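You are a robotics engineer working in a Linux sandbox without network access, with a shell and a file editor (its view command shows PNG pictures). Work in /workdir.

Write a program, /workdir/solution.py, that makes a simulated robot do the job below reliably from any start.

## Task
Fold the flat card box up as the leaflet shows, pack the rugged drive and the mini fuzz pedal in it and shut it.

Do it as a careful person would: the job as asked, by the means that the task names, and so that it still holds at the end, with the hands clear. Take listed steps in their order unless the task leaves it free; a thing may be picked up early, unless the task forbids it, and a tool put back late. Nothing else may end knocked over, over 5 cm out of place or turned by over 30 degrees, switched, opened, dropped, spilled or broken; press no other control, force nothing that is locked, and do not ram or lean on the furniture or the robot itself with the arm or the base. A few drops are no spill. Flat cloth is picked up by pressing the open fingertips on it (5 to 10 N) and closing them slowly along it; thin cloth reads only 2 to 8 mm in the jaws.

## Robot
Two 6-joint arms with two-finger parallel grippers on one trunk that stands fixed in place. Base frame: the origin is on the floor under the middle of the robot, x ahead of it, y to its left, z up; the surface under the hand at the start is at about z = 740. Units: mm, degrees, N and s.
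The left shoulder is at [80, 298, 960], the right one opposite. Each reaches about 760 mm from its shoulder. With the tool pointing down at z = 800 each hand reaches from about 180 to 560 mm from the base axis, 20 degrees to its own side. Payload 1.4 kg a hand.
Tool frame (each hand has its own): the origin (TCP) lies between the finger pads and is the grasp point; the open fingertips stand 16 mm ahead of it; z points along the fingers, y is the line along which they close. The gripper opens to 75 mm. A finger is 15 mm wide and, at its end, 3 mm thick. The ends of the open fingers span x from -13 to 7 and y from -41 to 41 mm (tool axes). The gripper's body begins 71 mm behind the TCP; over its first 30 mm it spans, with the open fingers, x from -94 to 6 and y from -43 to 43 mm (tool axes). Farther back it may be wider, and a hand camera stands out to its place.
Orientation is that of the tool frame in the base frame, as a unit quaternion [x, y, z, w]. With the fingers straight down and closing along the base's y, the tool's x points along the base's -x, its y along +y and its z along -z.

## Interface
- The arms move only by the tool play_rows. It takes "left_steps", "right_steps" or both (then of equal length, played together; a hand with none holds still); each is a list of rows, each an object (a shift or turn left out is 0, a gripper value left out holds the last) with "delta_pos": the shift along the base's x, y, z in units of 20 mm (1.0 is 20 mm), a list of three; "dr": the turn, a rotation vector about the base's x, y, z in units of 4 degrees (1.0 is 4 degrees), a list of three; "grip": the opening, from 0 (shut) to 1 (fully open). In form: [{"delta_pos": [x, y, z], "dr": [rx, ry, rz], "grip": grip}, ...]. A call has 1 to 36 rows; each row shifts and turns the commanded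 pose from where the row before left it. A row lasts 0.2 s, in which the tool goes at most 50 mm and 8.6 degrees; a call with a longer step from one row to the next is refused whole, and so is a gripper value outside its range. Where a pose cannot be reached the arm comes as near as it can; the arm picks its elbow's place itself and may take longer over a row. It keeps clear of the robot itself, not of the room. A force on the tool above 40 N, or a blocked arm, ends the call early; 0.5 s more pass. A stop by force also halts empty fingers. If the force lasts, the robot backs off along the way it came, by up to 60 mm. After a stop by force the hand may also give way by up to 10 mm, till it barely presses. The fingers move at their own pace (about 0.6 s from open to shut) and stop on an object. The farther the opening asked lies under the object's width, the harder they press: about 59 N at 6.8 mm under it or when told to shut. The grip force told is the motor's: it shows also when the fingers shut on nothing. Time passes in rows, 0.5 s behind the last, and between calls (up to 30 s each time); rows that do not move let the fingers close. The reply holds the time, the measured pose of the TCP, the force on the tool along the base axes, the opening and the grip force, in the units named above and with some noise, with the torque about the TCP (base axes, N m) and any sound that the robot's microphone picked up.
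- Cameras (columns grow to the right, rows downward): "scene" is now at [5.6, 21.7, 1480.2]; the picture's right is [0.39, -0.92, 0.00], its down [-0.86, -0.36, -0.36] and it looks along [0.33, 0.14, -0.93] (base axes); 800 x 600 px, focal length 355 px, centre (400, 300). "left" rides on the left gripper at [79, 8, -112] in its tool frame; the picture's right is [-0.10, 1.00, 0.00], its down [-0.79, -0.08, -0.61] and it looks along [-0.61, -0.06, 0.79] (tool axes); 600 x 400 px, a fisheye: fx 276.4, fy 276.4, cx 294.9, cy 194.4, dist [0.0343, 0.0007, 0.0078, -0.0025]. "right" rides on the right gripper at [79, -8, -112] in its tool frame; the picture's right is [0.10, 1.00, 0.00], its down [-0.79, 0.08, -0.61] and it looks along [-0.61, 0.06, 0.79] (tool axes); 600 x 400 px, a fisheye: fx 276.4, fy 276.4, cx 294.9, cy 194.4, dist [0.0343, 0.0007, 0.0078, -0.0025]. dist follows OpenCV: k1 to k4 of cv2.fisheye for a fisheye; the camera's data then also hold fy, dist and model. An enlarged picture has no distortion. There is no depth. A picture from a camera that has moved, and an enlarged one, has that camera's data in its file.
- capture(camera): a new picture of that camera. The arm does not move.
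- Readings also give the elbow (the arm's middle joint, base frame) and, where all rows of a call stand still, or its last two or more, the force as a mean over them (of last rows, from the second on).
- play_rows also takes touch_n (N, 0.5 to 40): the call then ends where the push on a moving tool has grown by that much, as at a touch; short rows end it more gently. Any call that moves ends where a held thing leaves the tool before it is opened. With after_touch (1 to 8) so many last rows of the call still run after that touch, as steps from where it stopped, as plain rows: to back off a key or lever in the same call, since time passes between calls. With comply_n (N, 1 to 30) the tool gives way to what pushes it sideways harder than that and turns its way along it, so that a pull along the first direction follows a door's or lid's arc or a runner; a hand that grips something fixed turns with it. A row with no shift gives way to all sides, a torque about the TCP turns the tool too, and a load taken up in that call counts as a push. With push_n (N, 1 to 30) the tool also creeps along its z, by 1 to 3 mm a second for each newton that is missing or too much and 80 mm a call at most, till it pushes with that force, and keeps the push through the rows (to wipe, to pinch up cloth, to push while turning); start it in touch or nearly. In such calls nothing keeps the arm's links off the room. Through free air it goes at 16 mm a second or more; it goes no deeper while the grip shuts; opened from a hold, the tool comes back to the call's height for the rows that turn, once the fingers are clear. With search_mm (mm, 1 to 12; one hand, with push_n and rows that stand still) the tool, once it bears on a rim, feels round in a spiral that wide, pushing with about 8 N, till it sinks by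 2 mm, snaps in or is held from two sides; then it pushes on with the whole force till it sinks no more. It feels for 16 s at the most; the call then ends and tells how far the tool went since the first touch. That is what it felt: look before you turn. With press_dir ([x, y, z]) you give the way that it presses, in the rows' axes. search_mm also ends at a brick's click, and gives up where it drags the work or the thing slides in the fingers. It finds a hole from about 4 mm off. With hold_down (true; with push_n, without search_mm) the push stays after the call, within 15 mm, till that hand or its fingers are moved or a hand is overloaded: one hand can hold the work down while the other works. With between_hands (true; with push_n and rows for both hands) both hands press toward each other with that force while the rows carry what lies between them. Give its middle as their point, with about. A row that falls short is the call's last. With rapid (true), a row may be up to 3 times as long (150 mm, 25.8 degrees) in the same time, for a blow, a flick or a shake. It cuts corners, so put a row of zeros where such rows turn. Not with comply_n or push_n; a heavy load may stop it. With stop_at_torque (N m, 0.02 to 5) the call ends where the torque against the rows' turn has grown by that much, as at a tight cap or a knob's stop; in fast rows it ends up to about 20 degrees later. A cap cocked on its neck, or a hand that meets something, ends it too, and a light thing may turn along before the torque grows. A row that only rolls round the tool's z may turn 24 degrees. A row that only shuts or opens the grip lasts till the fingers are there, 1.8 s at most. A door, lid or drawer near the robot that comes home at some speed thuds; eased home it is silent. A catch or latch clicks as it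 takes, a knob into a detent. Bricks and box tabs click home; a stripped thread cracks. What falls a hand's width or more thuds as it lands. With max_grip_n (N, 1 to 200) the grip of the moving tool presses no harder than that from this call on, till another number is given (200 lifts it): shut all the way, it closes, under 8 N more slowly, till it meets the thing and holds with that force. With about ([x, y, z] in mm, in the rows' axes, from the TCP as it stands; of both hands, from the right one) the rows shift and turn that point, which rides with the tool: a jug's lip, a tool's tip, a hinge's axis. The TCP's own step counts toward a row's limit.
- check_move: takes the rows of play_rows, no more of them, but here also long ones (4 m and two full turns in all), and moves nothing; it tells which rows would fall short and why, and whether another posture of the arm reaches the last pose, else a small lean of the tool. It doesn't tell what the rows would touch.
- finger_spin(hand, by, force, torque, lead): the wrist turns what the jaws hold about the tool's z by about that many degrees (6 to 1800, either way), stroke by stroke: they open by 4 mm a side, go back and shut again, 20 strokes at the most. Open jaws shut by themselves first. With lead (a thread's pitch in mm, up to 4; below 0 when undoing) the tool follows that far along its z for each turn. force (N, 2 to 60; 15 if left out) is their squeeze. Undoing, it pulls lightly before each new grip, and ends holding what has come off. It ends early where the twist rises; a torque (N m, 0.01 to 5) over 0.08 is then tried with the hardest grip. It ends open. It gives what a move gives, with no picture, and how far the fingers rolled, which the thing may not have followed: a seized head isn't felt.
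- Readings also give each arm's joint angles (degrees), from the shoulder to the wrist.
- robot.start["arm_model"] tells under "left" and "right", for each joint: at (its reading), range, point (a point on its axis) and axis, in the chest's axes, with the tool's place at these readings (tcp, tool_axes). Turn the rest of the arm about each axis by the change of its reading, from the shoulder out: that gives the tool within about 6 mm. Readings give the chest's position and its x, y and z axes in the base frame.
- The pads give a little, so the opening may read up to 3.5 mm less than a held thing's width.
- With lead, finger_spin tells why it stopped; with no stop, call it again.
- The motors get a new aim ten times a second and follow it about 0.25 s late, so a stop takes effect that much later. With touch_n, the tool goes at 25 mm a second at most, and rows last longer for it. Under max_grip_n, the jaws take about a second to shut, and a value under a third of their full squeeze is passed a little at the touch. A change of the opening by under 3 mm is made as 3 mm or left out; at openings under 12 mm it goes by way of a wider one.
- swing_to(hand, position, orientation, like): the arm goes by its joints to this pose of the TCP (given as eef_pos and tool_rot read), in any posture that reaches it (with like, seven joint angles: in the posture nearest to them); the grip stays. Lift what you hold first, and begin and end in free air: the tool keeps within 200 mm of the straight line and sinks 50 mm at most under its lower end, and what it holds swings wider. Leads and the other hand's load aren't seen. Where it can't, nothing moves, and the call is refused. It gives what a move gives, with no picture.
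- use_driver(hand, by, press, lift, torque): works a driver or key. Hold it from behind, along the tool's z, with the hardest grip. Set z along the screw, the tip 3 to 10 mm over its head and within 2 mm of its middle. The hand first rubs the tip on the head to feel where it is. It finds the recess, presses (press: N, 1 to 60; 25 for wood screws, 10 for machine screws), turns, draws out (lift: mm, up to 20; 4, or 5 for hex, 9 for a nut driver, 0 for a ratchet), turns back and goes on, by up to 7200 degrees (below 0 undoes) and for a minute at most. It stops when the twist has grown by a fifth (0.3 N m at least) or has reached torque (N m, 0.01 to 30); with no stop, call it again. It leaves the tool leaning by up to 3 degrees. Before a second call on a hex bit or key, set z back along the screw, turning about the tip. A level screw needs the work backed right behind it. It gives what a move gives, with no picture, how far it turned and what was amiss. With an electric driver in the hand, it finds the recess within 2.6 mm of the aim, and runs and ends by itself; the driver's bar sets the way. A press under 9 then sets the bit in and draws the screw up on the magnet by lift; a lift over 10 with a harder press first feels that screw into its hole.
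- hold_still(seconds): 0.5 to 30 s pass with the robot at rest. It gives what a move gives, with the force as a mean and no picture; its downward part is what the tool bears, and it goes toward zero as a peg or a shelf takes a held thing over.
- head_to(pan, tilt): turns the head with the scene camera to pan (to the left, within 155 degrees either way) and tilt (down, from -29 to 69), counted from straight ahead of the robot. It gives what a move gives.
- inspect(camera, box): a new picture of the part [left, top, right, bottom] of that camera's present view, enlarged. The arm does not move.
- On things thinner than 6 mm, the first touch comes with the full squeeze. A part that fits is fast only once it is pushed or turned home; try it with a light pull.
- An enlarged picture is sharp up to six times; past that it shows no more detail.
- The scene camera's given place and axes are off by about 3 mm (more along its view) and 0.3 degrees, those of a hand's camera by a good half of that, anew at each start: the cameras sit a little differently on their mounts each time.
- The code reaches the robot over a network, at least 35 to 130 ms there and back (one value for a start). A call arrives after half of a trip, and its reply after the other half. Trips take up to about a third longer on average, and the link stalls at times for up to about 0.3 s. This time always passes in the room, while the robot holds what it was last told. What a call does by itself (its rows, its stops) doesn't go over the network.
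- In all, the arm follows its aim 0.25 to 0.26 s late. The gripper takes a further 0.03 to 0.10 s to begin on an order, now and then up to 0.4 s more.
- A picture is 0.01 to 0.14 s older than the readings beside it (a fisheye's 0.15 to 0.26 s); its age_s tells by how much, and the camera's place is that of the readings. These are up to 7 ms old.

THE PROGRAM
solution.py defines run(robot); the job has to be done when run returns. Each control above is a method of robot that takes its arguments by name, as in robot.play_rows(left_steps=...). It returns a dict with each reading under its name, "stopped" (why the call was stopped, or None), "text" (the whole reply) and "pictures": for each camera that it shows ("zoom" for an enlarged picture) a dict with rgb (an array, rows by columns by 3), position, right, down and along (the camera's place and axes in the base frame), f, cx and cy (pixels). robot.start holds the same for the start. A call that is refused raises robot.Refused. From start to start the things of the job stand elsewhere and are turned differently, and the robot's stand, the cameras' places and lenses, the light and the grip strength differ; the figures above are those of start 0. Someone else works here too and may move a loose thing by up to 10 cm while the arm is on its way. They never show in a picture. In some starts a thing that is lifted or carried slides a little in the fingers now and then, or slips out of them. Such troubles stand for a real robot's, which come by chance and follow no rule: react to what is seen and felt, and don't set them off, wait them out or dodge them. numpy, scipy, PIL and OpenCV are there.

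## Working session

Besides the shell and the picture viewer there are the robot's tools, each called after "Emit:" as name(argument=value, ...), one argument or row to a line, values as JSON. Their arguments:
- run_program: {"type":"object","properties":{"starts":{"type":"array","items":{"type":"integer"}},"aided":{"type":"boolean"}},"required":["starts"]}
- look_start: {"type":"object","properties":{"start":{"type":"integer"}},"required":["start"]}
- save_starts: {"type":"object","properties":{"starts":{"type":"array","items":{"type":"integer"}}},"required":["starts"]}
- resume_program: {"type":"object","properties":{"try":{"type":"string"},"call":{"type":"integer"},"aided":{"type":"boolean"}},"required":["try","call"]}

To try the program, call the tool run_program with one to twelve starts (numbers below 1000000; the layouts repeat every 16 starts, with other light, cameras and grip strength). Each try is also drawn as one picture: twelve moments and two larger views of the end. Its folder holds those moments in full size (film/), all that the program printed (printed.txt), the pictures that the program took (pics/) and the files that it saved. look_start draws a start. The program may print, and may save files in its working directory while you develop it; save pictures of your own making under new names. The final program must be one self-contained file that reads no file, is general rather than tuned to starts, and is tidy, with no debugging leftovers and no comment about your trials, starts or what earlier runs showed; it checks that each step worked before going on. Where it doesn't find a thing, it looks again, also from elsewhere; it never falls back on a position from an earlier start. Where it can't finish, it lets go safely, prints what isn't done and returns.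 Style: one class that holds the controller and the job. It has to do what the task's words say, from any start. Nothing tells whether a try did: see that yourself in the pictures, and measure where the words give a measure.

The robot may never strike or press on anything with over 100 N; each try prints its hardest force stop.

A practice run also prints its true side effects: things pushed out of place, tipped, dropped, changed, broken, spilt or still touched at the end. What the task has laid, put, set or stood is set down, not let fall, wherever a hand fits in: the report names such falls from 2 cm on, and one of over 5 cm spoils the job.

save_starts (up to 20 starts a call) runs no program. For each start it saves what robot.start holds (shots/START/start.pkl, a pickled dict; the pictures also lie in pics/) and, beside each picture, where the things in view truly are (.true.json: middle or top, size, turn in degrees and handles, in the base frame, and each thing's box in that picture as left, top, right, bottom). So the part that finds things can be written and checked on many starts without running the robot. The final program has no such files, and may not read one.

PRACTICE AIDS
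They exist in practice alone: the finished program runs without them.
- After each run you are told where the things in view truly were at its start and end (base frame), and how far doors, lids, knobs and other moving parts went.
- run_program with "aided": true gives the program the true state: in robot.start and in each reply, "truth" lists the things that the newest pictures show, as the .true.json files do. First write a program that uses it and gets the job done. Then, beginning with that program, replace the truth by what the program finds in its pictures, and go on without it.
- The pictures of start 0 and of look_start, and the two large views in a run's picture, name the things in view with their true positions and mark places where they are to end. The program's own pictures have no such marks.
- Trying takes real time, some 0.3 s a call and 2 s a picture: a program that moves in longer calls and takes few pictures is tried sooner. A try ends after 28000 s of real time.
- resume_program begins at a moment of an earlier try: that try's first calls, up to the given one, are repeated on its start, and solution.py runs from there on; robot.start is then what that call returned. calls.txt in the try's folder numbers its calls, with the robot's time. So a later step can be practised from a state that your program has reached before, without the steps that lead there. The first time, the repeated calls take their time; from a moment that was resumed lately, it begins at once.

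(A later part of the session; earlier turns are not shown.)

Emit:
run_program(
  starts=[48,49,50,51,38,45,46,47,58],
  aided=true,
)

```text
start 48: the program ran to its end; ended at 1244 s after 683 calls; force stops 1, the hardest at 40 N; side effects: none; picture: runs/128_start48/film.png
truly, at the start (base frame, mm): flat card box middle [375.0, 165.0, 741.0], turned -29.0 degrees; rugged drive middle [485.0, -74.0, 749.0], turned -58.0 degrees; flat card box inside top [376.0, 167.0, 743.0], turned -29.0 degrees; mini fuzz pedal middle [333.0, -60.0, 756.0], turned -179.0 degrees; flat card box left side middle [276.0, 219.0, 741.0], turned to 0.0 degrees (shut 90.0, open 0.0); flat card box back wall middle [417.0, 243.0, 741.0], turned to -0.0 degrees (shut 90.0, open 0.0); cleaner bottle cap middle [241.0, -320.0, 748.0], turned 90.0 degrees; flat card box front wall middle [333.0, 88.0, 741.0], turned to -0.0 degrees (shut 90.0, open 0.0); flat card box left back ear middle [318.0, 296.0, 741.0], turned to 0.0 degrees (shut 90.0, open 0.0); flat card box left front ear middle [233.0, 140.0, 741.0], turned to -0.0 degrees (shut 90.0, open 0.0); caddy middle [364.0, -500.0, 766.0], turned -90.0 degrees; flat card box wall top middle [321.0, 66.0, 741.0], turned to -0.0 degrees (shut 90.0, open 0.0); flat card box right side middle [474.0, 111.0, 741.0], turned to 0.0 degrees (shut 90.0, open 0.0); flat card box inner wall middle [309.0, 44.0, 741.0], turned to -0.0 degrees (shut 90.0, open 0.0); flat card box lid middle [457.0, 315.0, 741.0], turned to 0.0 degrees (shut 90.0, open 0.0); flat card box right back ear middle [516.0, 188.0, 741.0], turned to 0.0 degrees (shut 90.0, open 0.0)
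truly, at the end (base frame, mm): flat card box middle [384.0, 80.0, 741.0], turned -84.0 degrees; flat card box inside top [386.0, 81.0, 743.0], turned -84.0 degrees; mini fuzz pedal middle [393.0, 44.0, 759.0], turned -84.0 degrees; cleaner bottle cap middle [241.0, -320.0, 748.0], turned 90.0 degrees; duster middle [386.0, -244.0, 756.0], its own corners [[372.0, -128.0, 742.0], [313.0, -217.0, 741.0], [302.0, -337.0, 741.0], [453.0, -251.0, 741.0]], 29% lying open; folded teal t-shirt middle [365.0, 557.0, 771.0], turned -89.0 degrees; caddy middle [364.0, -500.0, 766.0], turned -90.0 degrees; folded teal t-shirt middle [373.0, 562.0, 750.0], turned -91.0 degrees; head cleaner bottle middle [495.0, -335.0, 780.0], turned -90.0 degrees; flat card box left side middle [375.0, 171.0, 763.0], turned to 89.8 degrees (shut 90.0, open 0.0); flat card box left lid wing middle [380.0, 165.0, 769.0], turned to 98.9 degrees (shut 90.0, open 0.0); swab tube middle [500.0, -215.0, 780.0], turned -90.0 degrees; flat card box wall top middle [321.0, 74.0, 785.0], turned to 82.9 degrees (shut 90.0, open 0.0); flat card box lid flap middle [329.0, 75.0, 768.0], turned to 87.0 degrees (shut 90.0, open 0.0); flat card box front wall middle [318.0, 73.0, 763.0], turned to 89.4 degrees (shut 90.0, open 0.0); flat card box inner wall middle [325.0, 74.0, 764.0], turned to 96.0 degrees (shut 90.0, open 0.0)
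truly, parts that move: flat card box left side turns from 90 (shut) to 0 (open) degrees: 0 at the start, -0.1 to 157 on the way, 89.8 at the end; flat card box back wall turns from 90 (shut) to 0 (open) degrees: -0 at the start, -0.3 to 90.8 on the way, 87.1 at the end; flat card box front wall turns from 90 (shut) to 0 (open) degrees: -0 at the start, -0.2 to 91 on the way, 89.4 at the end; flat card box left back ear turns from 90 (shut) to 0 (open) degrees: 0 at the start, -65.8 to 163.9 on the way, 89.6 at the end; flat card box left front ear turns from 90 (shut) to 0 (open) degrees: -0 at the start, -65.8 to 145.4 on the way, 89.5 at the end; flat card box wall top turns from 90 (shut) to 0 (open) degrees: -0 at the start, -0 to 98.2 on the way, 82.9 at the end; flat card box right side turns from 90 (shut) to 0 (open) degrees: 0 at the start, 0 to 159.1 on the way, 89.9 at the end; flat card box inner wall turns from 90 (shut) to 0 (open) degrees: -0 at the start, -0.8 to 110.2 on the way, 96 at the end

start 49: the program ran to its end; ended at 1178 s after 611 calls; force stops 2, the hardest at 40 N; side effects: none; picture: runs/128_start49/film.png
truly, at the start (base frame, mm): flat card box middle [404.0, 133.0, 741.0], turned -67.0 degrees; rugged drive middle [525.0, -71.0, 749.0], turned -58.0 degrees; flat card box inside top [406.0, 134.0, 743.0], turned -67.0 degrees; mini fuzz pedal middle [345.0, -72.0, 756.0], turned -123.0 degrees; flat card box left side middle [359.0, 237.0, 741.0], turned to 0.0 degrees (shut 90.0, open 0.0); flat card box left front ear middle [276.0, 201.0, 741.0], turned to -0.0 degrees (shut 90.0, open 0.0); caddy middle [414.0, -500.0, 766.0], turned -90.0 degrees; flat card box front wall middle [323.0,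 98.0, 741.0], turned to -0.0 degrees (shut 90.0, open 0.0); flat card box wall top middle [300.0, 89.0, 741.0], turned to -0.0 degrees (shut 90.0, open 0.0); flat card box left back ear middle [440.0, 272.0, 741.0], turned to 0.0 degrees (shut 90.0, open 0.0); flat card box inner wall middle [278.0, 79.0, 741.0], turned to -0.0 degrees (shut 90.0, open 0.0); flat card box back wall middle [485.0, 168.0, 741.0], turned to -0.0 degrees (shut 90.0, open 0.0); cleaner bottle cap middle [291.0, -320.0, 748.0], turned 90.0 degrees; flat card box right side middle [449.0, 29.0, 741.0], turned to 0.0 degrees (shut 90.0, open 0.0); flat card box right front ear middle [366.0, -6.0, 741.0], turned to -0.0 degrees (shut 90.0, open 0.0); flat card box left lid wing middle [523.0, 297.0, 741.0], turned to 0.0 degrees (shut 90.0, open 0.0)
truly, at the end (base frame, mm): flat card box middle [384.0, 87.0, 741.0], turned -83.0 degrees; rugged drive middle [385.0, 116.0, 752.0], turned -84.0 degrees; flat card box inside top [385.0, 87.0, 743.0], turned -83.0 degrees; cleaner bottle cap middle [291.0, -320.0, 748.0], turned 90.0 degrees; duster middle [436.0, -244.0, 756.0], its own corners [[422.0, -128.0, 742.0], [363.0, -217.0, 741.0], [352.0, -337.0, 741.0], [503.0, -251.0, 741.0]], 29% lying open; folded teal t-shirt middle [415.0, 557.0, 771.0], turned -89.0 degrees; flat card box left side middle [373.0, 178.0, 763.0], turned to 90.4 degrees (shut 90.0, open 0.0); flat card box left lid wing middle [378.0, 172.0, 769.0], turned to 96.5 degrees (shut 90.0, open 0.0); flat card box left front ear middle [313.0, 143.0, 763.0], turned to 89.5 degrees (shut 90.0, open 0.0); caddy middle [414.0, -500.0, 766.0], turned -90.0 degrees; folded teal t-shirt middle [423.0, 562.0, 750.0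], turned -91.0 degrees; head cleaner bottle middle [545.0, -335.0, 780.0], turned -90.0 degrees; flat card box left back ear middle [439.0, 161.0, 763.0], turned to 89.8 degrees (shut 90.0, open 0.0); flat card box wall top middle [321.0, 79.0, 785.0], turned to 87.4 degrees (shut 90.0, open 0.0); flat card box lid flap middle [329.0, 80.0, 768.0], turned to 86.8 degrees (shut 90.0, open 0.0); flat card box front wall middle [317.0, 79.0, 763.0], turned to 89.3 degrees (shut 90.0, open 0.0)
truly, parts that move: flat card box left side turns from 90 (shut) to 0 (open) degrees: 0 at the start, 0 to 158.9 on the way, 90.4 at the end; flat card box left front ear turns from 90 (shut) to 0 (open) degrees: -0 at the start, -72.6 to 144.7 on the way, 89.5 at the end; flat card box front wall turns from 90 (shut) to 0 (open) degrees: -0 at the start, -0.2 to 90.9 on the way, 89.3 at the end; flat card box wall top turns from 90 (shut) to 0 (open) degrees: -0 at the start, -0 to 98.7 on the way, 87.4 at the end; flat card box left back ear turns from 90 (shut) to 0 (open) degrees: 0 at the start, -72.6 to 163.9 on the way, 89.8 at the end; flat card box inner wall turns from 90 (shut) to 0 (open) degrees: -0 at the start, -0 to 110.1 on the way, 91.7 at the end; flat card box back wall turns from 90 (shut) to 0 (open) degrees: -0 at the start, -0.3 to 90.8 on the way, 87.1 at the end; flat card box right side turns from 90 (shut) to 0 (open) degrees: 0 at the start, -0.1 to 159.3 on the way, 90.3 at the end

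start 50: the program ran to its end; ended at 1170 s after 620 calls; force stops 1, the hardest at 40 N; side effects: none; picture: runs/128_start50/film.png
truly, at the start (base frame, mm): flat card box middle [430.0, 100.0, 741.0], turned -83.0 degrees; rugged drive middle [468.0, -135.0, 749.0], turned 177.0 degrees; flat card box inside top [432.0, 100.0, 743.0], turned -83.0 degrees; mini fuzz pedal middle [333.0, -101.0, 756.0], turned -61.0 degrees; flat card box left front ear middle [327.0, 201.0, 741.0], turned to -0.0 degrees (shut 90.0, open 0.0); flat card box left side middle [417.0, 212.0, 741.0], turned to 0.0 degrees (shut 90.0, open 0.0); flat card box front wall middle [342.0, 89.0, 741.0], turned to -0.0 degrees (shut 90.0, open 0.0); flat card box wall top middle [317.0, 86.0, 741.0], turned to -0.0 degrees (shut 90.0, open 0.0); flat card box inner wall middle [293.0, 84.0, 741.0], turned to -0.0 degrees (shut 90.0, open 0.0); caddy middle [414.0, -550.0, 766.0], turned -90.0 degrees; cleaner bottle cap middle [291.0, -370.0, 748.0], turned 90.0 degrees; flat card box left back ear middle [504.0, 222.0, 741.0], turned to 0.0 degrees (shut 90.0, open 0.0); flat card box back wall middle [518.0, 110.0, 741.0], turned to -0.0 degrees (shut 90.0, open 0.0); flat card box right front ear middle [353.0, -23.0, 741.0], turned to -0.0 degrees (shut 90.0, open 0.0); flat card box right side middle [443.0, -13.0, 741.0], turned to 0.0 degrees (shut 90.0, open 0.0); head cleaner bottle middle [545.0, -385.0, 780.0], turned -90.0 degrees
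truly, at the end (base frame, mm): flat card box middle [388.0, 80.0, 741.0], turned -84.0 degrees; rugged drive middle [389.0, 108.0, 752.0], turned 95.0 degrees; flat card box inside top [390.0, 80.0, 743.0], turned -84.0 degrees; cleaner bottle cap middle [291.0, -370.0, 748.0], turned 90.0 degrees; folded teal t-shirt middle [414.0, 507.0, 771.0], turned -89.0 degrees; duster middle [436.0, -294.0, 756.0], its own corners [[422.0, -178.0, 742.0], [363.0, -267.0, 741.0], [352.0, -387.0, 741.0], [504.0, -300.0, 741.0]], 29% lying open; folded teal t-shirt middle [423.0, 512.0, 750.0], turned -91.0 degrees; flat card box left side middle [379.0, 171.0, 763.0], turned to 89.9 degrees (shut 90.0, open 0.0); flat card box left lid wing middle [384.0, 165.0, 769.0], turned to 95.6 degrees (shut 90.0, open 0.0); flat card box left front ear middle [319.0, 137.0, 763.0], turned to 89.5 degrees (shut 90.0, open 0.0); caddy middle [414.0, -550.0, 766.0], turned -90.0 degrees; head cleaner bottle middle [545.0, -385.0, 780.0], turned -90.0 degrees; flat card box left back ear middle [445.0, 153.0, 763.0], turned to 89.4 degrees (shut 90.0, open 0.0); flat card box wall top middle [325.0, 73.0, 785.0], turned to 89.8 degrees (shut 90.0, open 0.0); swab tube middle [550.0, -265.0, 780.0], turned -90.0 degrees; flat card box lid flap middle [333.0, 74.0, 768.0], turned to 86.7 degrees (shut 90.0, open 0.0)
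truly, parts that move: flat card box left front ear turns from 90 (shut) to 0 (open) degrees: -0 at the start, -72.1 to 143.3 on the way, 89.5 at the end; flat card box left side turns from 90 (shut) to 0 (open) degrees: 0 at the start, 0 to 158.8 on the way, 89.9 at the end; flat card box front wall turns from 90 (shut) to 0 (open) degrees: -0 at the start, -0.3 to 91 on the way, 89.3 at the end; flat card box wall top turns from 90 (shut) to 0 (open) degrees: -0 at the start, -0 to 98.4 on the way, 89.8 at the end; flat card box inner wall turns from 90 (shut) to 0 (open) degrees: -0 at the start, -0 to 110.9 on the way, 89.2 at the end; flat card box left back ear turns from 90 (shut) to 0 (open) degrees: 0 at the start, -72.1 to 163.6 on the way, 89.4 at the end; flat card box back wall turns from 90 (shut) to 0 (open) degrees: -0 at the start, -0.3 to 90.8 on the way, 87.1 at the end; flat card box right front ear turns from 90 (shut) to 0 (open) degrees: -0 at the start, -73.5 to 136.4 on the way, 89.5 at the end

start 51: the program ran to its end; ended at 1121 s after 592 calls; force stops 0; side effects: none; picture: runs/128_start51/film.png
truly, at the start (base frame, mm): flat card box middle [489.0, 223.0, 741.0], turned -85.0 degrees; rugged drive middle [552.0, -7.0, 749.0], turned 88.0 degrees; flat card box inside top [490.0, 223.0, 743.0], turned -85.0 degrees; mini fuzz pedal middle [410.0, 9.0, 756.0], turned -86.0 degrees; cleaner bottle cap middle [341.0, -270.0, 748.0], turned 90.0 degrees; caddy middle [464.0, -450.0, 766.0], turned -90.0 degrees; cracked roller middle [425.0, -650.0, 747.0], turned -90.0 degrees; folded teal t-shirt middle [464.0, 607.0, 771.0], turned -89.0 degrees; flat card box left front ear middle [390.0, 328.0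, 741.0], turned to -0.0 degrees (shut 90.0, open 0.0); duster middle [486.0, -194.0, 756.0], its own corners [[472.0, -78.0, 742.0], [413.0, -167.0, 741.0], [402.0, -287.0, 741.0], [554.0, -200.0, 741.0]], 29% lying open; folded teal t-shirt middle [473.0, 612.0, 750.0], turned -91.0 degrees; head cleaner bottle middle [595.0, -285.0, 780.0], turned -90.0 degrees; cover nut middle [510.0, -742.0, 844.0], turned -90.0 degrees; flat card box left side middle [480.0, 336.0, 741.0], turned to 0.0 degrees (shut 90.0, open 0.0); flat card box inner wall middle [351.0, 212.0, 741.0], turned to 0.0 degrees (shut 90.0, open 0.0); flat card box wall top middle [376.0, 214.0, 741.0], turned to -0.0 degrees (shut 90.0, open 0.0)
truly, at the end (base frame, mm): flat card box middle [357.0, 97.0, 741.0], turned -83.0 degrees; rugged drive middle [359.0, 130.0, 752.0], turned 96.0 degrees; flat card box inside top [359.0, 98.0, 743.0], turned -83.0 degrees; cleaner bottle cap middle [341.0, -270.0, 748.0], turned 90.0 degrees; flat card box left side middle [347.0, 188.0, 763.0], turned to 90.1 degrees (shut 90.0, open 0.0); flat card box left lid wing middle [353.0, 182.0, 765.0], turned to 99.9 degrees (shut 90.0, open 0.0); flat card box wall top middle [294.0, 90.0, 785.0], turned to 85.4 degrees (shut 90.0, open 0.0); caddy middle [464.0, -450.0, 766.0], turned -90.0 degrees; flat card box lid middle [364.0, 98.0, 781.0], turned to 95.7 degrees (shut 90.0, open 0.0); flat card box inner wall middle [298.0, 91.0, 764.0], turned to 93.6 degrees (shut 90.0, open 0.0); flat card box front wall middle [291.0, 90.0, 763.0], turned to 89.3 degrees (shut 90.0, open 0.0); flat card box lid flap middle [303.0, 91.0, 761.0], turned to 83.8 degrees (shut 90.0, open 0.0); duster middle [486.0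, -194.0, 756.0], its own corners [[472.0, -78.0, 742.0], [413.0, -167.0, 741.0], [402.0, -287.0, 741.0], [554.0, -200.0, 741.0]], 29% lying open; folded teal t-shirt middle [464.0, 607.0, 771.0], turned -89.0 degrees; flat card box back wall middle [425.0, 105.0, 763.0], turned to 87.3 degrees (shut 90.0, open 0.0); cracked roller middle [425.0, -650.0, 747.0], turned -90.0 degrees
truly, parts that move: flat card box left front ear turns from 90 (shut) to 0 (open) degrees: -0 at the start, -71 to 141.8 on the way, 89.6 at the end; flat card box left side turns from 90 (shut) to 0 (open) degrees: 0 at the start, 0 to 158.4 on the way, 90.1 at the end; flat card box inner wall turns from 90 (shut) to 0 (open) degrees: 0 at the start, -1.2 to 109.2 on the way, 93.6 at the end; flat card box wall top turns from 90 (shut) to 0 (open) degrees: -0 at the start, -1 to 98.8 on the way, 85.4 at the end; flat card box front wall turns from 90 (shut) to 0 (open) degrees: -0 at the start, -0 to 90.9 on the way, 89.3 at the end; flat card box right front ear turns from 90 (shut) to 0 (open) degrees: -0 at the start, -72.2 to 146.6 on the way, 89.6 at the end; flat card box right side turns from 90 (shut) to 0 (open) degrees: 0 at the start, -0.1 to 158.8 on the way, 90.4 at the end; flat card box right back ear turns from 90 (shut) to 0 (open) degrees: 0 at the start, -72.1 to 162.7 on the way, 89.4 at the end

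start 38: the program ran to its end; ended at 1213 s after 682 calls; force stops 1, the hardest at 40 N; side effects: none; picture: runs/128_start38/film.png
truly, at the start (base frame, mm): flat card box middle [386.0, 166.0, 741.0], turned -103.0 degrees; rugged drive middle [507.0, -55.0, 749.0], turned -103.0 degrees; flat card box inside top [387.0, 166.0, 743.0], turned -103.0 degrees; mini fuzz pedal middle [299.0, -76.0, 756.0], turned -38.0 degrees; flat card box front wall middle [300.0, 185.0, 741.0], turned to -0.0 degrees (shut 90.0, open 0.0); flat card box wall top middle [275.0, 191.0, 741.0], turned to 0.0 degrees (shut 90.0, open 0.0); flat card box left front ear middle [322.0, 296.0, 741.0], turned to -0.0 degrees (shut 90.0, open 0.0); flat card box inner wall middle [252.0, 196.0, 741.0], turned to 0.0 degrees (shut 90.0, open 0.0); flat card box left side middle [411.0, 276.0, 741.0], turned to 0.0 degrees (shut 90.0, open 0.0); flat card box right front ear middle [273.0, 76.0, 741.0], turned to -0.0 degrees (shut 90.0, open 0.0); flat card box back wall middle [472.0, 147.0, 741.0], turned to -0.0 degrees (shut 90.0, open 0.0); cleaner bottle cap middle [241.0, -320.0, 748.0], turned 90.0 degrees; flat card box right side middle [361.0, 56.0, 741.0], turned to 0.0 degrees (shut 90.0, open 0.0); flat card box left back ear middle [496.0, 257.0, 741.0], turned to 0.0 degrees (shut 90.0, open 0.0); caddy middle [364.0, -500.0, 766.0], turned -90.0 degrees; flat card box right back ear middle [447.0, 37.0, 741.0], turned to 0.0 degrees (shut 90.0, open 0.0)
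truly, at the end (base frame, mm): flat card box middle [378.0, 81.0, 741.0], turned -83.0 degrees; rugged drive middle [381.0, 111.0, 752.0], turned -83.0 degrees; flat card box inside top [379.0, 81.0, 743.0], turned -83.0 degrees; mini fuzz pedal middle [384.0, 44.0, 759.0], turned -84.0 degrees; cleaner bottle cap middle [241.0, -320.0, 748.0], turned 90.0 degrees; duster middle [386.0, -244.0, 756.0], its own corners [[372.0, -128.0, 742.0], [313.0, -217.0, 741.0], [302.0, -337.0, 741.0], [454.0, -250.0, 741.0]], 29% lying open; folded teal t-shirt middle [364.0, 557.0, 771.0], turned -89.0 degrees; caddy middle [364.0, -500.0, 766.0], turned -90.0 degrees; flat card box left side middle [367.0, 172.0, 763.0], turned to 89.8 degrees (shut 90.0, open 0.0); folded teal t-shirt middle [373.0, 562.0, 750.0], turned -91.0 degrees; flat card box left lid wing middle [372.0, 166.0, 771.0], turned to 98.3 degrees (shut 90.0, open 0.0); head cleaner bottle middle [495.0, -335.0, 780.0], turned -90.0 degrees; flat card box left front ear middle [307.0, 138.0, 763.0], turned to 89.5 degrees (shut 90.0, open 0.0); swab tube middle [500.0, -215.0, 780.0], turned -90.0 degrees; flat card box left back ear middle [433.0, 155.0, 763.0], turned to 89.3 degrees (shut 90.0, open 0.0); flat card box wall top middle [315.0, 74.0, 785.0], turned to 88.1 degrees (shut 90.0, open 0.0)
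truly, parts that move: flat card box front wall turns from 90 (shut) to 0 (open) degrees: -0 at the start, -0.1 to 90.9 on the way, 89.3 at the end; flat card box wall top turns from 90 (shut) to 0 (open) degrees: 0 at the start, 0 to 98.6 on the way, 88.1 at the end; flat card box left front ear turns from 90 (shut) to 0 (open) degrees: -0 at the start, -59.5 to 141.3 on the way, 89.5 at the end; flat card box inner wall turns from 90 (shut) to 0 (open) degrees: 0 at the start, -1.2 to 111 on the way, 90.9 at the end; flat card box left side turns from 90 (shut) to 0 (open) degrees: 0 at the start, 0 to 155.1 on the way, 89.8 at the end; flat card box right front ear turns from 90 (shut) to 0 (open) degrees: -0 at the start, -43.5 to 148.1 on the way, 89.5 at the end; flat card box back wall turns from 90 (shut) to 0 (open) degrees: -0 at the start, -0.3 to 90.8 on the way, 86.9 at the end; flat card box right side turns from 90 (shut) to 0 (open) degrees: 0 at the start, -0.1 to 150.6 on the way, 89.5 at the end

start 45: the program ran to its end; ended at 1175 s after 578 calls; force stops 1, the hardest at 40 N; side effects: none; picture: runs/128_start45/film.png
truly, at the start (base frame, mm): flat card box middle [332.0, 72.0, 741.0], turned -71.0 degrees; rugged drive middle [481.0, -154.0, 749.0], turned -56.0 degrees; flat card box inside top [333.0, 72.0, 743.0], turned -71.0 degrees; mini fuzz pedal middle [343.0, -172.0, 756.0], turned 107.0 degrees; dust brush middle [500.0, -255.0, 776.0], turned -90.0 degrees; flat card box front wall middle [248.0, 43.0, 741.0], turned to -0.0 degrees (shut 90.0, open 0.0); duster middle [386.0, -344.0, 756.0], its own corners [[372.0, -228.0, 742.0], [313.0, -317.0, 741.0], [302.0, -437.0, 741.0], [453.0, -351.0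, 741.0]], 29% lying open; flat card box wall top middle [225.0, 35.0, 741.0], turned to -0.0 degrees (shut 90.0, open 0.0); flat card box inner wall middle [202.0, 27.0, 741.0], turned to -0.0 degrees (shut 90.0, open 0.0); flat card box right front ear middle [283.0, -64.0, 741.0], turned to 0.0 degrees (shut 90.0, open 0.0); swab tube middle [500.0, -315.0, 780.0], turned -90.0 degrees; flat card box left front ear middle [210.0, 150.0, 741.0], turned to -0.0 degrees (shut 90.0, open 0.0); flat card box left side middle [296.0, 179.0, 741.0], turned to 0.0 degrees (shut 90.0, open 0.0); flat card box right side middle [368.0, -36.0, 741.0], turned to 0.0 degrees (shut 90.0, open 0.0); flat card box back wall middle [415.0, 100.0, 741.0], turned to -0.0 degrees (shut 90.0, open 0.0); flat card box left back ear middle [379.0, 207.0, 741.0], turned to 0.0 degrees (shut 90.0, open 0.0)
truly, at the end (base frame, mm): flat card box middle [344.0, 79.0, 741.0], turned -73.0 degrees; rugged drive middle [343.0, 109.0, 752.0], turned -74.0 degrees; flat card box inside top [345.0, 79.0, 743.0], turned -73.0 degrees; mini fuzz pedal middle [360.0, 41.0, 759.0], turned 106.0 degrees; cleaner bottle cap middle [241.0, -420.0, 748.0], turned 90.0 degrees; folded teal t-shirt middle [365.0, 457.0, 771.0], turned -89.0 degrees; duster middle [386.0, -344.0, 756.0], its own corners [[372.0, -228.0, 742.0], [313.0, -317.0, 741.0], [302.0, -437.0, 741.0], [453.0, -351.0, 741.0]], 29% lying open; folded teal t-shirt middle [373.0, 462.0, 750.0], turned -91.0 degrees; flat card box left side middle [317.0, 166.0, 763.0], turned to 89.9 degrees (shut 90.0, open 0.0); flat card box left lid wing middle [456.0, 202.0, 818.0], turned to 95.0 degrees (shut 90.0, open 0.0); head cleaner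 bottle middle [495.0, -435.0, 780.0], turned -90.0 degrees; swab tube middle [500.0, -315.0, 780.0], turned -90.0 degrees; flat card box left front ear middle [264.0, 122.0, 763.0], turned to 89.5 degrees (shut 90.0, open 0.0); flat card box left back ear middle [383.0, 161.0, 763.0], turned to 93.8 degrees (shut 90.0, open 0.0); dust brush middle [500.0, -255.0, 776.0], turned -90.0 degrees; caddy middle [364.0, -600.0, 766.0], turned -90.0 degrees
truly, parts that move: flat card box front wall turns from 90 (shut) to 0 (open) degrees: -0 at the start, -0.2 to 91.5 on the way, 89.3 at the end; flat card box wall top turns from 90 (shut) to 0 (open) degrees: -0 at the start, -0 to 98.4 on the way, 93.4 at the end; flat card box inner wall turns from 90 (shut) to 0 (open) degrees: -0 at the start, -0 to 110.4 on the way, 85.7 at the end; flat card box right front ear turns from 90 (shut) to 0 (open) degrees: 0 at the start, -71.5 to 132.2 on the way, 89.5 at the end; flat card box left front ear turns from 90 (shut) to 0 (open) degrees: -0 at the start, -69.7 to 141.6 on the way, 89.5 at the end; flat card box left side turns from 90 (shut) to 0 (open) degrees: 0 at the start, 0 to 158 on the way, 89.9 at the end; flat card box right side turns from 90 (shut) to 0 (open) degrees: 0 at the start, 0 to 158.6 on the way, 89.9 at the end; flat card box back wall turns from 90 (shut) to 0 (open) degrees: -0 at the start, -0 to 90.7 on the way, 36.2 at the end
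folding the wings and the flap in: no grip on the flap
creasing the flap: no grip on the flap
shutting the lid: the right hand does not reach [308.  -6. 835.] [  39.7    8.9  135.8   10.2   54.9 -123.2]
shutting the lid: the right hand does not reach [307.  -5. 835.] [  39.9    9.1  135.6   10.1   54.9 -123.1]
EXC

start 46: the program ran to its end; ended at 1043 s after 550 calls; force stops 0; side effects: none; picture: runs/128_start46/film.png
truly, at the start (base frame, mm): flat card box middle [351.0, 148.0, 741.0], turned -104.0 degrees; rugged drive middle [499.0, -144.0, 749.0], turned -76.0 degrees; flat card box inside top [353.0, 147.0, 743.0], turned -104.0 degrees; mini fuzz pedal middle [295.0, -167.0, 756.0], turned -84.0 degrees; flat card box left side middle [378.0, 257.0, 741.0], turned to 0.0 degrees (shut 90.0, open 0.0); flat card box front wall middle [265.0, 169.0, 741.0], turned to -0.0 degrees (shut 90.0, open 0.0); flat card box left front ear middle [290.0, 279.0, 741.0], turned to -0.0 degrees (shut 90.0, open 0.0); flat card box wall top middle [241.0, 174.0, 741.0], turned to -0.0 degrees (shut 90.0, open 0.0); caddy middle [364.0, -600.0, 766.0], turned -90.0 degrees; flat card box back wall middle [437.0, 126.0, 741.0], turned to -0.0 degrees (shut 90.0, open 0.0); cleaner bottle cap middle [241.0, -420.0, 748.0], turned 90.0 degrees; flat card box left back ear middle [463.0, 236.0, 741.0], turned to 0.0 degrees (shut 90.0, open 0.0); flat card box inner wall middle [217.0, 180.0, 741.0], turned to 0.0 degrees (shut 90.0, open 0.0); head cleaner bottle middle [495.0, -435.0, 780.0], turned -90.0 degrees; duster middle [386.0, -344.0, 756.0], its own corners [[372.0, -228.0, 742.0], [313.0, -317.0, 741.0], [302.0, -437.0, 741.0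], [453.0, -351.0, 741.0]], 29% lying open; flat card box right side middle [324.0, 38.0, 741.0], turned to 0.0 degrees (shut 90.0, open 0.0)
truly, at the end (base frame, mm): flat card box middle [386.0, 74.0, 741.0], turned -87.0 degrees; rugged drive middle [391.0, 102.0, 752.0], turned -87.0 degrees; flat card box inside top [387.0, 74.0, 743.0], turned -87.0 degrees; cleaner bottle cap middle [241.0, -420.0, 748.0], turned 90.0 degrees; folded teal t-shirt middle [365.0, 457.0, 771.0], turned -89.0 degrees; duster middle [386.0, -344.0, 756.0], its own corners [[372.0, -228.0, 742.0], [313.0, -317.0, 741.0], [302.0, -437.0, 741.0], [453.0, -351.0, 741.0]], 29% lying open; folded teal t-shirt middle [373.0, 462.0, 750.0], turned -91.0 degrees; head cleaner bottle middle [495.0, -435.0, 780.0], turned -90.0 degrees; swab tube middle [500.0, -315.0, 780.0], turned -90.0 degrees; flat card box left side middle [381.0, 165.0, 763.0], turned to 89.9 degrees (shut 90.0, open 0.0); flat card box left front ear middle [319.0, 135.0, 763.0], turned to 89.5 degrees (shut 90.0, open 0.0); flat card box left lid wing middle [386.0, 158.0, 767.0], turned to 100.1 degrees (shut 90.0, open 0.0); dust brush middle [500.0, -255.0, 776.0], turned -90.0 degrees; caddy middle [364.0, -600.0, 766.0], turned -90.0 degrees; flat card box wall top middle [322.0, 70.0, 785.0], turned to 90.0 degrees (shut 90.0, open 0.0); flat card box left back ear middle [445.0, 144.0, 763.0], turned to 89.5 degrees (shut 90.0, open 0.0)
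truly, parts that move: flat card box left side turns from 90 (shut) to 0 (open) degrees: 0 at the start, 0 to 158.9 on the way, 89.9 at the end; flat card box front wall turns from 90 (shut) to 0 (open) degrees: -0 at the start, -0.2 to 90.8 on the way, 89.3 at the end; flat card box left front ear turns from 90 (shut) to 0 (open) degrees: -0 at the start, -72.8 to 144.7 on the way, 89.5 at the end; flat card box wall top turns from 90 (shut) to 0 (open) degrees: -0 at the start, -0 to 98.4 on the way, 90 at the end; flat card box back wall turns from 90 (shut) to 0 (open) degrees: -0 at the start, -0 to 90.8 on the way, 87.2 at the end; flat card box left back ear turns from 90 (shut) to 0 (open) degrees: 0 at the start, -72.7 to 163.4 on the way, 89.5 at the end; flat card box inner wall turns from 90 (shut) to 0 (open) degrees: 0 at the start, 0 to 110.3 on the way, 89 at the end; flat card box right side turns from 90 (shut) to 0 (open) degrees: 0 at the start, 0 to 158.4 on the way, 89.9 at the end

start 47: the program ran to its end; ended at 1109 s after 599 calls; force stops 1, the hardest at 40 N; side effects: none; picture: runs/128_start47/film.png
truly, at the start (base frame, mm): flat card box middle [380.0, 167.0, 741.0], turned -73.0 degrees; rugged drive middle [558.0, -46.0, 749.0], turned -125.0 degrees; flat card box inside top [382.0, 167.0, 743.0], turned -73.0 degrees; mini fuzz pedal middle [368.0, -75.0, 756.0], turned -23.0 degrees; flat card box left side middle [348.0, 275.0, 741.0], turned to 0.0 degrees (shut 90.0, open 0.0); flat card box front wall middle [296.0, 142.0, 741.0], turned to -0.0 degrees (shut 90.0, open 0.0); cleaner bottle cap middle [291.0, -320.0, 748.0], turned 90.0 degrees; flat card box left front ear middle [262.0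, 249.0, 741.0], turned to -0.0 degrees (shut 90.0, open 0.0); flat card box wall top middle [272.0, 135.0, 741.0], turned to -0.0 degrees (shut 90.0, open 0.0); flat card box inner wall middle [248.0, 128.0, 741.0], turned to -0.0 degrees (shut 90.0, open 0.0); flat card box back wall middle [465.0, 192.0, 741.0], turned to -0.0 degrees (shut 90.0, open 0.0); flat card box left back ear middle [432.0, 300.0, 741.0], turned to 0.0 degrees (shut 90.0, open 0.0); flat card box right side middle [413.0, 58.0, 741.0], turned to 0.0 degrees (shut 90.0, open 0.0); flat card box right front ear middle [326.0, 33.0, 741.0], turned to 0.0 degrees (shut 90.0, open 0.0); caddy middle [414.0, -500.0, 766.0], turned -90.0 degrees; flat card box right back ear middle [497.0, 84.0, 741.0], turned to 0.0 degrees (shut 90.0, open 0.0)
truly, at the end (base frame, mm): flat card box middle [385.0, 85.0, 741.0], turned -84.0 degrees; rugged drive middle [384.0, 115.0, 752.0], turned -85.0 degrees; flat card box inside top [387.0, 85.0, 743.0], turned -84.0 degrees; cleaner bottle cap middle [291.0, -320.0, 748.0], turned 90.0 degrees; duster middle [436.0, -244.0, 756.0], its own corners [[422.0, -128.0, 742.0], [363.0, -217.0, 741.0], [352.0, -337.0, 741.0], [503.0, -251.0, 741.0]], 29% lying open; flat card box left side middle [376.0, 176.0, 763.0], turned to 89.9 degrees (shut 90.0, open 0.0); folded teal t-shirt middle [415.0, 557.0, 771.0], turned -89.0 degrees; flat card box left lid wing middle [381.0, 171.0, 768.0], turned to 93.5 degrees (shut 90.0, open 0.0); caddy middle [414.0, -500.0, 766.0], turned -90.0 degrees; folded teal t-shirt middle [423.0, 562.0, 750.0], turned -91.0 degrees; head cleaner bottle middle [545.0, -335.0, 780.0], turned -90.0 degrees; flat card box left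 back ear middle [442.0, 158.0, 763.0], turned to 90.0 degrees (shut 90.0, open 0.0); flat card box wall top middle [322.0, 79.0, 785.0], turned to 88.7 degrees (shut 90.0, open 0.0); flat card box lid flap middle [330.0, 79.0, 767.0], turned to 86.6 degrees (shut 90.0, open 0.0); flat card box front wall middle [319.0, 78.0, 763.0], turned to 89.3 degrees (shut 90.0, open 0.0); flat card box lid middle [392.0, 86.0, 784.0], turned to 92.9 degrees (shut 90.0, open 0.0)
truly, parts that move: flat card box left side turns from 90 (shut) to 0 (open) degrees: 0 at the start, 0 to 158.8 on the way, 89.9 at the end; flat card box front wall turns from 90 (shut) to 0 (open) degrees: -0 at the start, -0.3 to 90.9 on the way, 89.3 at the end; flat card box left front ear turns from 90 (shut) to 0 (open) degrees: -0 at the start, -72.3 to 143.4 on the way, 89.6 at the end; flat card box wall top turns from 90 (shut) to 0 (open) degrees: -0 at the start, -0 to 98.5 on the way, 88.7 at the end; flat card box inner wall turns from 90 (shut) to 0 (open) degrees: -0 at the start, -0 to 110.6 on the way, 90.4 at the end; flat card box back wall turns from 90 (shut) to 0 (open) degrees: -0 at the start, -0 to 90.9 on the way, 87.1 at the end; flat card box left back ear turns from 90 (shut) to 0 (open) degrees: 0 at the start, -72.2 to 161.9 on the way, 90 at the end; flat card box right side turns from 90 (shut) to 0 (open) degrees: 0 at the start, -0.1 to 158.4 on the way, 89.9 at the end

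start 58: the program ran to its end; ended at 1198 s after 614 calls; force stops 0; side effects: none; picture: runs/128_start58/film.png
truly, at the start (base frame, mm): flat card box middle [507.0, 239.0, 741.0], turned -146.0 degrees; rugged drive middle [594.0, -88.0, 749.0], turned -5.0 degrees; flat card box inside top [508.0, 238.0, 743.0], turned -146.0 degrees; mini fuzz pedal middle [470.0, -59.0, 756.0], turned -80.0 degrees; cleaner bottle cap middle [391.0, -320.0, 748.0], turned 90.0 degrees; flat card box right front ear middle [363.0, 251.0, 741.0], turned to -0.0 degrees (shut 90.0, open 0.0); flat card box right side middle [413.0, 176.0, 741.0], turned to 0.0 degrees (shut 90.0, open 0.0); flat card box wall top middle [444.0, 333.0, 741.0], turned to 0.0 degrees (shut 90.0, open 0.0); flat card box front wall middle [458.0, 312.0, 741.0], turned to -0.0 degrees (shut 90.0, open 0.0); flat card box inner wall middle [430.0, 353.0, 741.0], turned to 0.0 degrees (shut 90.0, open 0.0); flat card box right back ear middle [463.0, 103.0, 741.0], turned to 0.0 degrees (shut 90.0, open 0.0); caddy middle [514.0, -500.0, 766.0], turned -90.0 degrees; flat card box back wall middle [557.0, 166.0, 741.0], turned to 0.0 degrees (shut 90.0, open 0.0); duster middle [536.0, -244.0, 756.0], its own corners [[522.0, -128.0, 742.0], [463.0, -217.0, 741.0], [452.0, -337.0, 741.0], [604.0, -250.0, 741.0]], 29% lying open; flat card box left front ear middle [550.0, 377.0, 741.0], turned to -0.0 degrees (shut 90.0, open 0.0); flat card box right lid wing middle [519.0, 37.0, 741.0], turned to 0.0 degrees (shut 90.0, open 0.0)
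truly, at the end (base frame, mm): flat card box middle [393.0, 84.0, 741.0], turned -84.0 degrees; rugged drive middle [396.0, 114.0, 752.0], turned 96.0 degrees; flat card box inside top [394.0, 85.0, 743.0], turned -84.0 degrees; cleaner bottle cap middle [391.0, -320.0, 748.0], turned 90.0 degrees; flat card box left side middle [383.0, 176.0, 763.0], turned to 89.7 degrees (shut 90.0, open 0.0); flat card box left lid wing middle [388.0, 171.0, 768.0], turned to 92.6 degrees (shut 90.0, open 0.0); flat card box wall top middle [329.0, 78.0, 785.0], turned to 89.8 degrees (shut 90.0, open 0.0); flat card box lid flap middle [338.0, 79.0, 766.0], turned to 86.2 degrees (shut 90.0, open 0.0); flat card box front wall middle [326.0, 78.0, 763.0], turned to 89.3 degrees (shut 90.0, open 0.0); folded teal t-shirt middle [514.0, 557.0, 771.0], turned -89.0 degrees; flat card box lid middle [400.0, 85.0, 784.0], turned to 93.2 degrees (shut 90.0, open 0.0); duster middle [536.0, -244.0, 755.0], its own corners [[522.0, -128.0, 742.0], [463.0, -217.0, 741.0], [452.0, -337.0, 741.0], [604.0, -250.0, 741.0]], 29% lying open; folded teal t-shirt middle [523.0, 562.0, 750.0], turned -91.0 degrees; caddy middle [514.0, -500.0, 766.0], turned -90.0 degrees; flat card box back wall middle [460.0, 91.0, 763.0], turned to 87.1 degrees (shut 90.0, open 0.0); head cleaner bottle middle [645.0, -335.0, 780.0], turned -90.0 degrees
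truly, parts that move: flat card box right front ear turns from 90 (shut) to 0 (open) degrees: -0 at the start, -71.5 to 146.5 on the way, 89.6 at the end; flat card box right side turns from 90 (shut) to 0 (open) degrees: 0 at the start, -0.1 to 158.6 on the way, 90.4 at the end; flat card box wall top turns from 90 (shut) to 0 (open) degrees: 0 at the start, 0 to 98.8 on the way, 89.8 at the end; flat card box front wall turns from 90 (shut) to 0 (open) degrees: -0 at the start, -7.1 to 90.9 on the way, 89.3 at the end; flat card box inner wall turns from 90 (shut) to 0 (open) degrees: 0 at the start, 0 to 109.5 on the way, 89.2 at the end; flat card box right back ear turns from 90 (shut) to 0 (open) degrees: 0 at the start, -71.4 to 162.8 on the way, 89.5 at the end; flat card box back wall turns from 90 (shut) to 0 (open) degrees: 0 at the start, -0.2 to 90.7 on the way, 87.1 at the end; flat card box left front ear turns from 90 (shut) to 0 (open) degrees: -0 at the start, -49.2 to 146.7 on the way, 89.5 at the end
```

```bash
cd /workdir; ls dev; wc -l dev/[a-z]_*.py; cat dev/e_run.py
```

```text
a_math.py
b_card.py
bad.sh
box0.py
brief.sh
c_ctrl.py
c_see.py
c_take.py
cal4.pkl
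chk2.pkl
chk3.pkl
d_job.py
data.py
dry.py
dryall.py
e1.py
e10.py
e11.py
e12.py
e13.py
e14.py
e2.py
e3.py
e4.py
e5.py
e6.py
e7.py
e8.py
e9.py
e_run.py
ed.py
final.py
lib0.py
lk.sh
logs.sh
mk.py
mkfinal.py
mont.py
old_job1.txt
plan.py
pry.sh
rg.sh
roommap.py
show.sh
sn.sh
sweep.py
t1.py
t10.py
t11.py
t2.py
t3.py
t4.py
t5.py
t6.py
t7.py
t8.py
t9.py
tr.sh
v1.py
v2.py
when.py
z_dev.py
  166 dev/a_math.py
  124 dev/b_card.py
  328 dev/c_ctrl.py
  288 dev/c_see.py
  156 dev/c_take.py
  454 dev/d_job.py
  208 dev/e_run.py
  110 dev/z_dev.py
 1834 total

    # ---- the job

    def attempt(self, what, act, check, tries=3):
        """Repeat a step until a look with the hands clear shows it done."""
        for _ in range(tries):
            try:
                act()
            except (RuntimeError, self.robot.Refused) as trouble:
                print(f'{what}: {trouble}')
            self.withdraw()
            if check():
                return
        raise RuntimeError(f'{what} did not work')

    def survey(self):
        self.park(*HANDS)
        self.find_blank()
        for name in ITEMS:
            self.find_item(name)
        self.map_table()
        self.choose_bench()
        for hand in HANDS:
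            self.calibrate(hand, VIEWS[:4])

    def make_room(self, within=(12, 20, 6)):
        """See that the blank lies on the bench, with no item in the hands' way."""
        def act():
            names = sorted(filter(self.in_the_way, ITEMS), key=lambda name: self.items[name][0])
            if names:
                self.set_aside(names[0])
            else:
                self.drag_blank()

        def ready():
            flat = LID + FRONT * int(self.folds['front'] < 10) if self.folds['left side'] else PANELS
            self.box = self.search(self.look(), 'card', box_solids(self.folds), flat, self.bench, 350, 90)
            self.find_box(flat)
            for name in ITEMS:
                self.find_item(name)
            return bool(np.all(abs(self.box - self.bench) < within)) and not any(map(self.in_the_way, ITEMS))
        if not ready():
            self.attempt('making room for the blank', act, ready, 14)

    def prepare(self):
        self.make_room((7, 8, 3))
        for hand in HANDS:
            self.calibrate(hand, VIEWS[2:])

    def see_sides(self):
        self.find_box(LID + FRONT)
        camera = self.look(self.on_box(0, 0, 30), 270)
        for part, hand in product((' side', ' front ear', ' back ear'), HANDS):
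            self.folds[hand + part] = self.fluted_angle(camera, hand + part) or 0

    def side_angles(self, x, names, **ranges):
        """Fold angles that show poorly from the head, as the right hand sees them from beside the box."""
        self.travel(right=self.spot((x, -135, 90), lean(15, 90, 90), 75))
        angles = self.outlined_angles(self.hand_view('right'), names, **ranges)
        self.note('side', angles)
        self.park('right')
        return angles

    def raise_side(self, hand):
        def act():
            self.make_room()
            if self.folds[hand + ' side'] < 15:
                lifted = self.pry(hand, (0, SIGN[hand] * 135), -90 * SIGN[hand], 0, 18)
                self.withdraw()
                self.find_box(LID + FRONT)
                if not lifted:
                    return
            self.fold_side(hand)

        def check():
            self.see_sides()
            return self.folds[hand + ' side'] > 85
        self.attempt(f'folding the {hand} side up', act, check, 9)

    def turn_ears_in(self, hand):
        ears = ((1, hand + ' back ear'), (-1, hand + ' front ear'))[::SIGN[hand]]

        def act():
            self.make_room()
            self.hold_floor(OTHER[hand], -8, -22 * SIGN[hand], 33, 15)
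            for end, name in ears:
                if self.folds[name] < 70:
                    self.fold_ear(hand, end)

        def check():
            self.see_sides()
            return all(self.folds[name] >= 70 for _, name in ears)
        self.attempt(f'turning the {hand} ears in', act, check)

    def build_front(self):
        def act():
            self.make_room((9, 20, 6))
            if self.folds['front'] > 14 or self.on_box(-157.7, 10)[0] < self.edge - 25:
                self.raise_front(self.folds['front'])
            elif self.pry('left', (-157.7, 10), 0, -90, 34):
                self.withdraw()
                self.find_box(LID)
                self.raise_front()

        def raised():
            seen = self.outlined_angles(self.find_box(LID), FRONT, front=range(0, 91, 5), top=(0, self.folds['top']))
            self.folds.update(front=seen['front'], top=self.folds['top'] * (seen['front'] > 30))
            return self.folds['top'] > 0

        def locked():
            self.find_box(LID)
            return self.clicks > 1 and self.straddle_wall()
        self.attempt('folding the front wall up', act, raised, 9)
        self.attempt('locking the front wall', self.lock_front, locked, 6)
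        self.folds.update({'front': 89, 'top': 85, 'inner': 95, 'left side': 89, 'right side': 89})
        self.withdraw()
        self.find_box(LID + FRONT)

    def see_lid(self, back=(47,), lid=range(-6, 70, 3)):
        camera = self.find_box(TRAY, (50, 0, 50), 380)
        self.folds.update(self.outlined_angles(camera, LID, back=back, lid=lid))
        return camera

    def build_sides(self):
        for hand in HANDS:
            self.raise_side(hand)

    def build_ears(self):
        def upright():
            self.see_sides()
            return self.folds[hand + ' side'] > 80
        for hand in HANDS[::-1]:
            self.turn_ears_in(hand)
        for hand in HANDS:
            if self.folds[hand + ' side'] < 88:
                self.attempt(f'righting the {hand} side', lambda: self.nudge_side(hand), upright)

    def build_lid(self):
        def bent():
            self.see_lid(range(0, 60, 2), (0,))
            return self.folds['back'] > 5

        def folded_in():
            camera = self.see_lid()
            for hand in HANDS:
                self.folds[hand + ' wing'] = self.fluted_angle(camera, hand + ' wing') or 0
            self.folds.update(self.outlined_angles(camera, LID, flap=range(0, 100, 4)))
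            return min(self.folds['left wing'], self.folds['right wing']) > 86

        def fold():
            if self.folds['left wing'] > 25:
                raise RuntimeError('the left wing is too bent to lift the lid by')
            if np.any(abs(self.box - self.bench) > (12, 15, 5)):
                self.take_tray()
                self.release_tray()
                self.withdraw()
            bent()
            self.fold_lid_parts()
            self.folds.update({'flap': 52, 'left wing': 100, 'right wing': 100})
        self.choose_bench(20)
        self.attempt('bending the back wall', self.bend_back, bent)
        self.attempt('folding the wings and the flap in', fold, folded_in)
        self.attempt('creasing the flap', self.crease_flap, folded_in)

    def fill(self):
        for name in ITEMS:
            def packed():
                self.see_lid()
                self.find_item(name)
                return self.is_packed(name)
            self.find_item(name)
            self.attempt(f'packing the {name}', lambda: self.pack(name), packed, 5)

    def close(self):
        def act():
            if self.folds['lid'] > 78:
                self.press_lid()
            else:
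                self.shut_lid()

        def shut():
            if self.sight_item('pedal', self.see_lid(), self.items['pedal'], 30):
                return False
            self.folds.update(back=88, flap=86)
            self.folds.update(self.side_angles(-25, ('lid', 'left side'), lid=range(60, 95, 2)))
            return self.folds['lid'] >= 88
        self.attempt('shutting the lid', act, shut, 5)

    def stages(self):
        return {'finding the things': self.survey, 'laying the blank within reach': self.prepare,
                'the sides': self.build_sides, 'the ears': self.build_ears, 'the front wall': self.build_front,
                'the back wall, wings and flap': self.build_lid, 'packing': self.fill, 'shutting the lid': self.close}

    def work(self):
        """Go through the stages; where one fails, let go and tell what is not done."""
        stages = self.stages()
        try:
            for name in list(stages):
                stages[name]()
                del stages[name]
            print('The box is folded, packed and shut.')
        except (RuntimeError, self.robot.Refused) as trouble:
            print(f'Stopped, as {trouble}. Not done: {"; ".join(stages)}.')
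            self.withdraw()


def run(robot):
    BoxPacker(robot).work()
```

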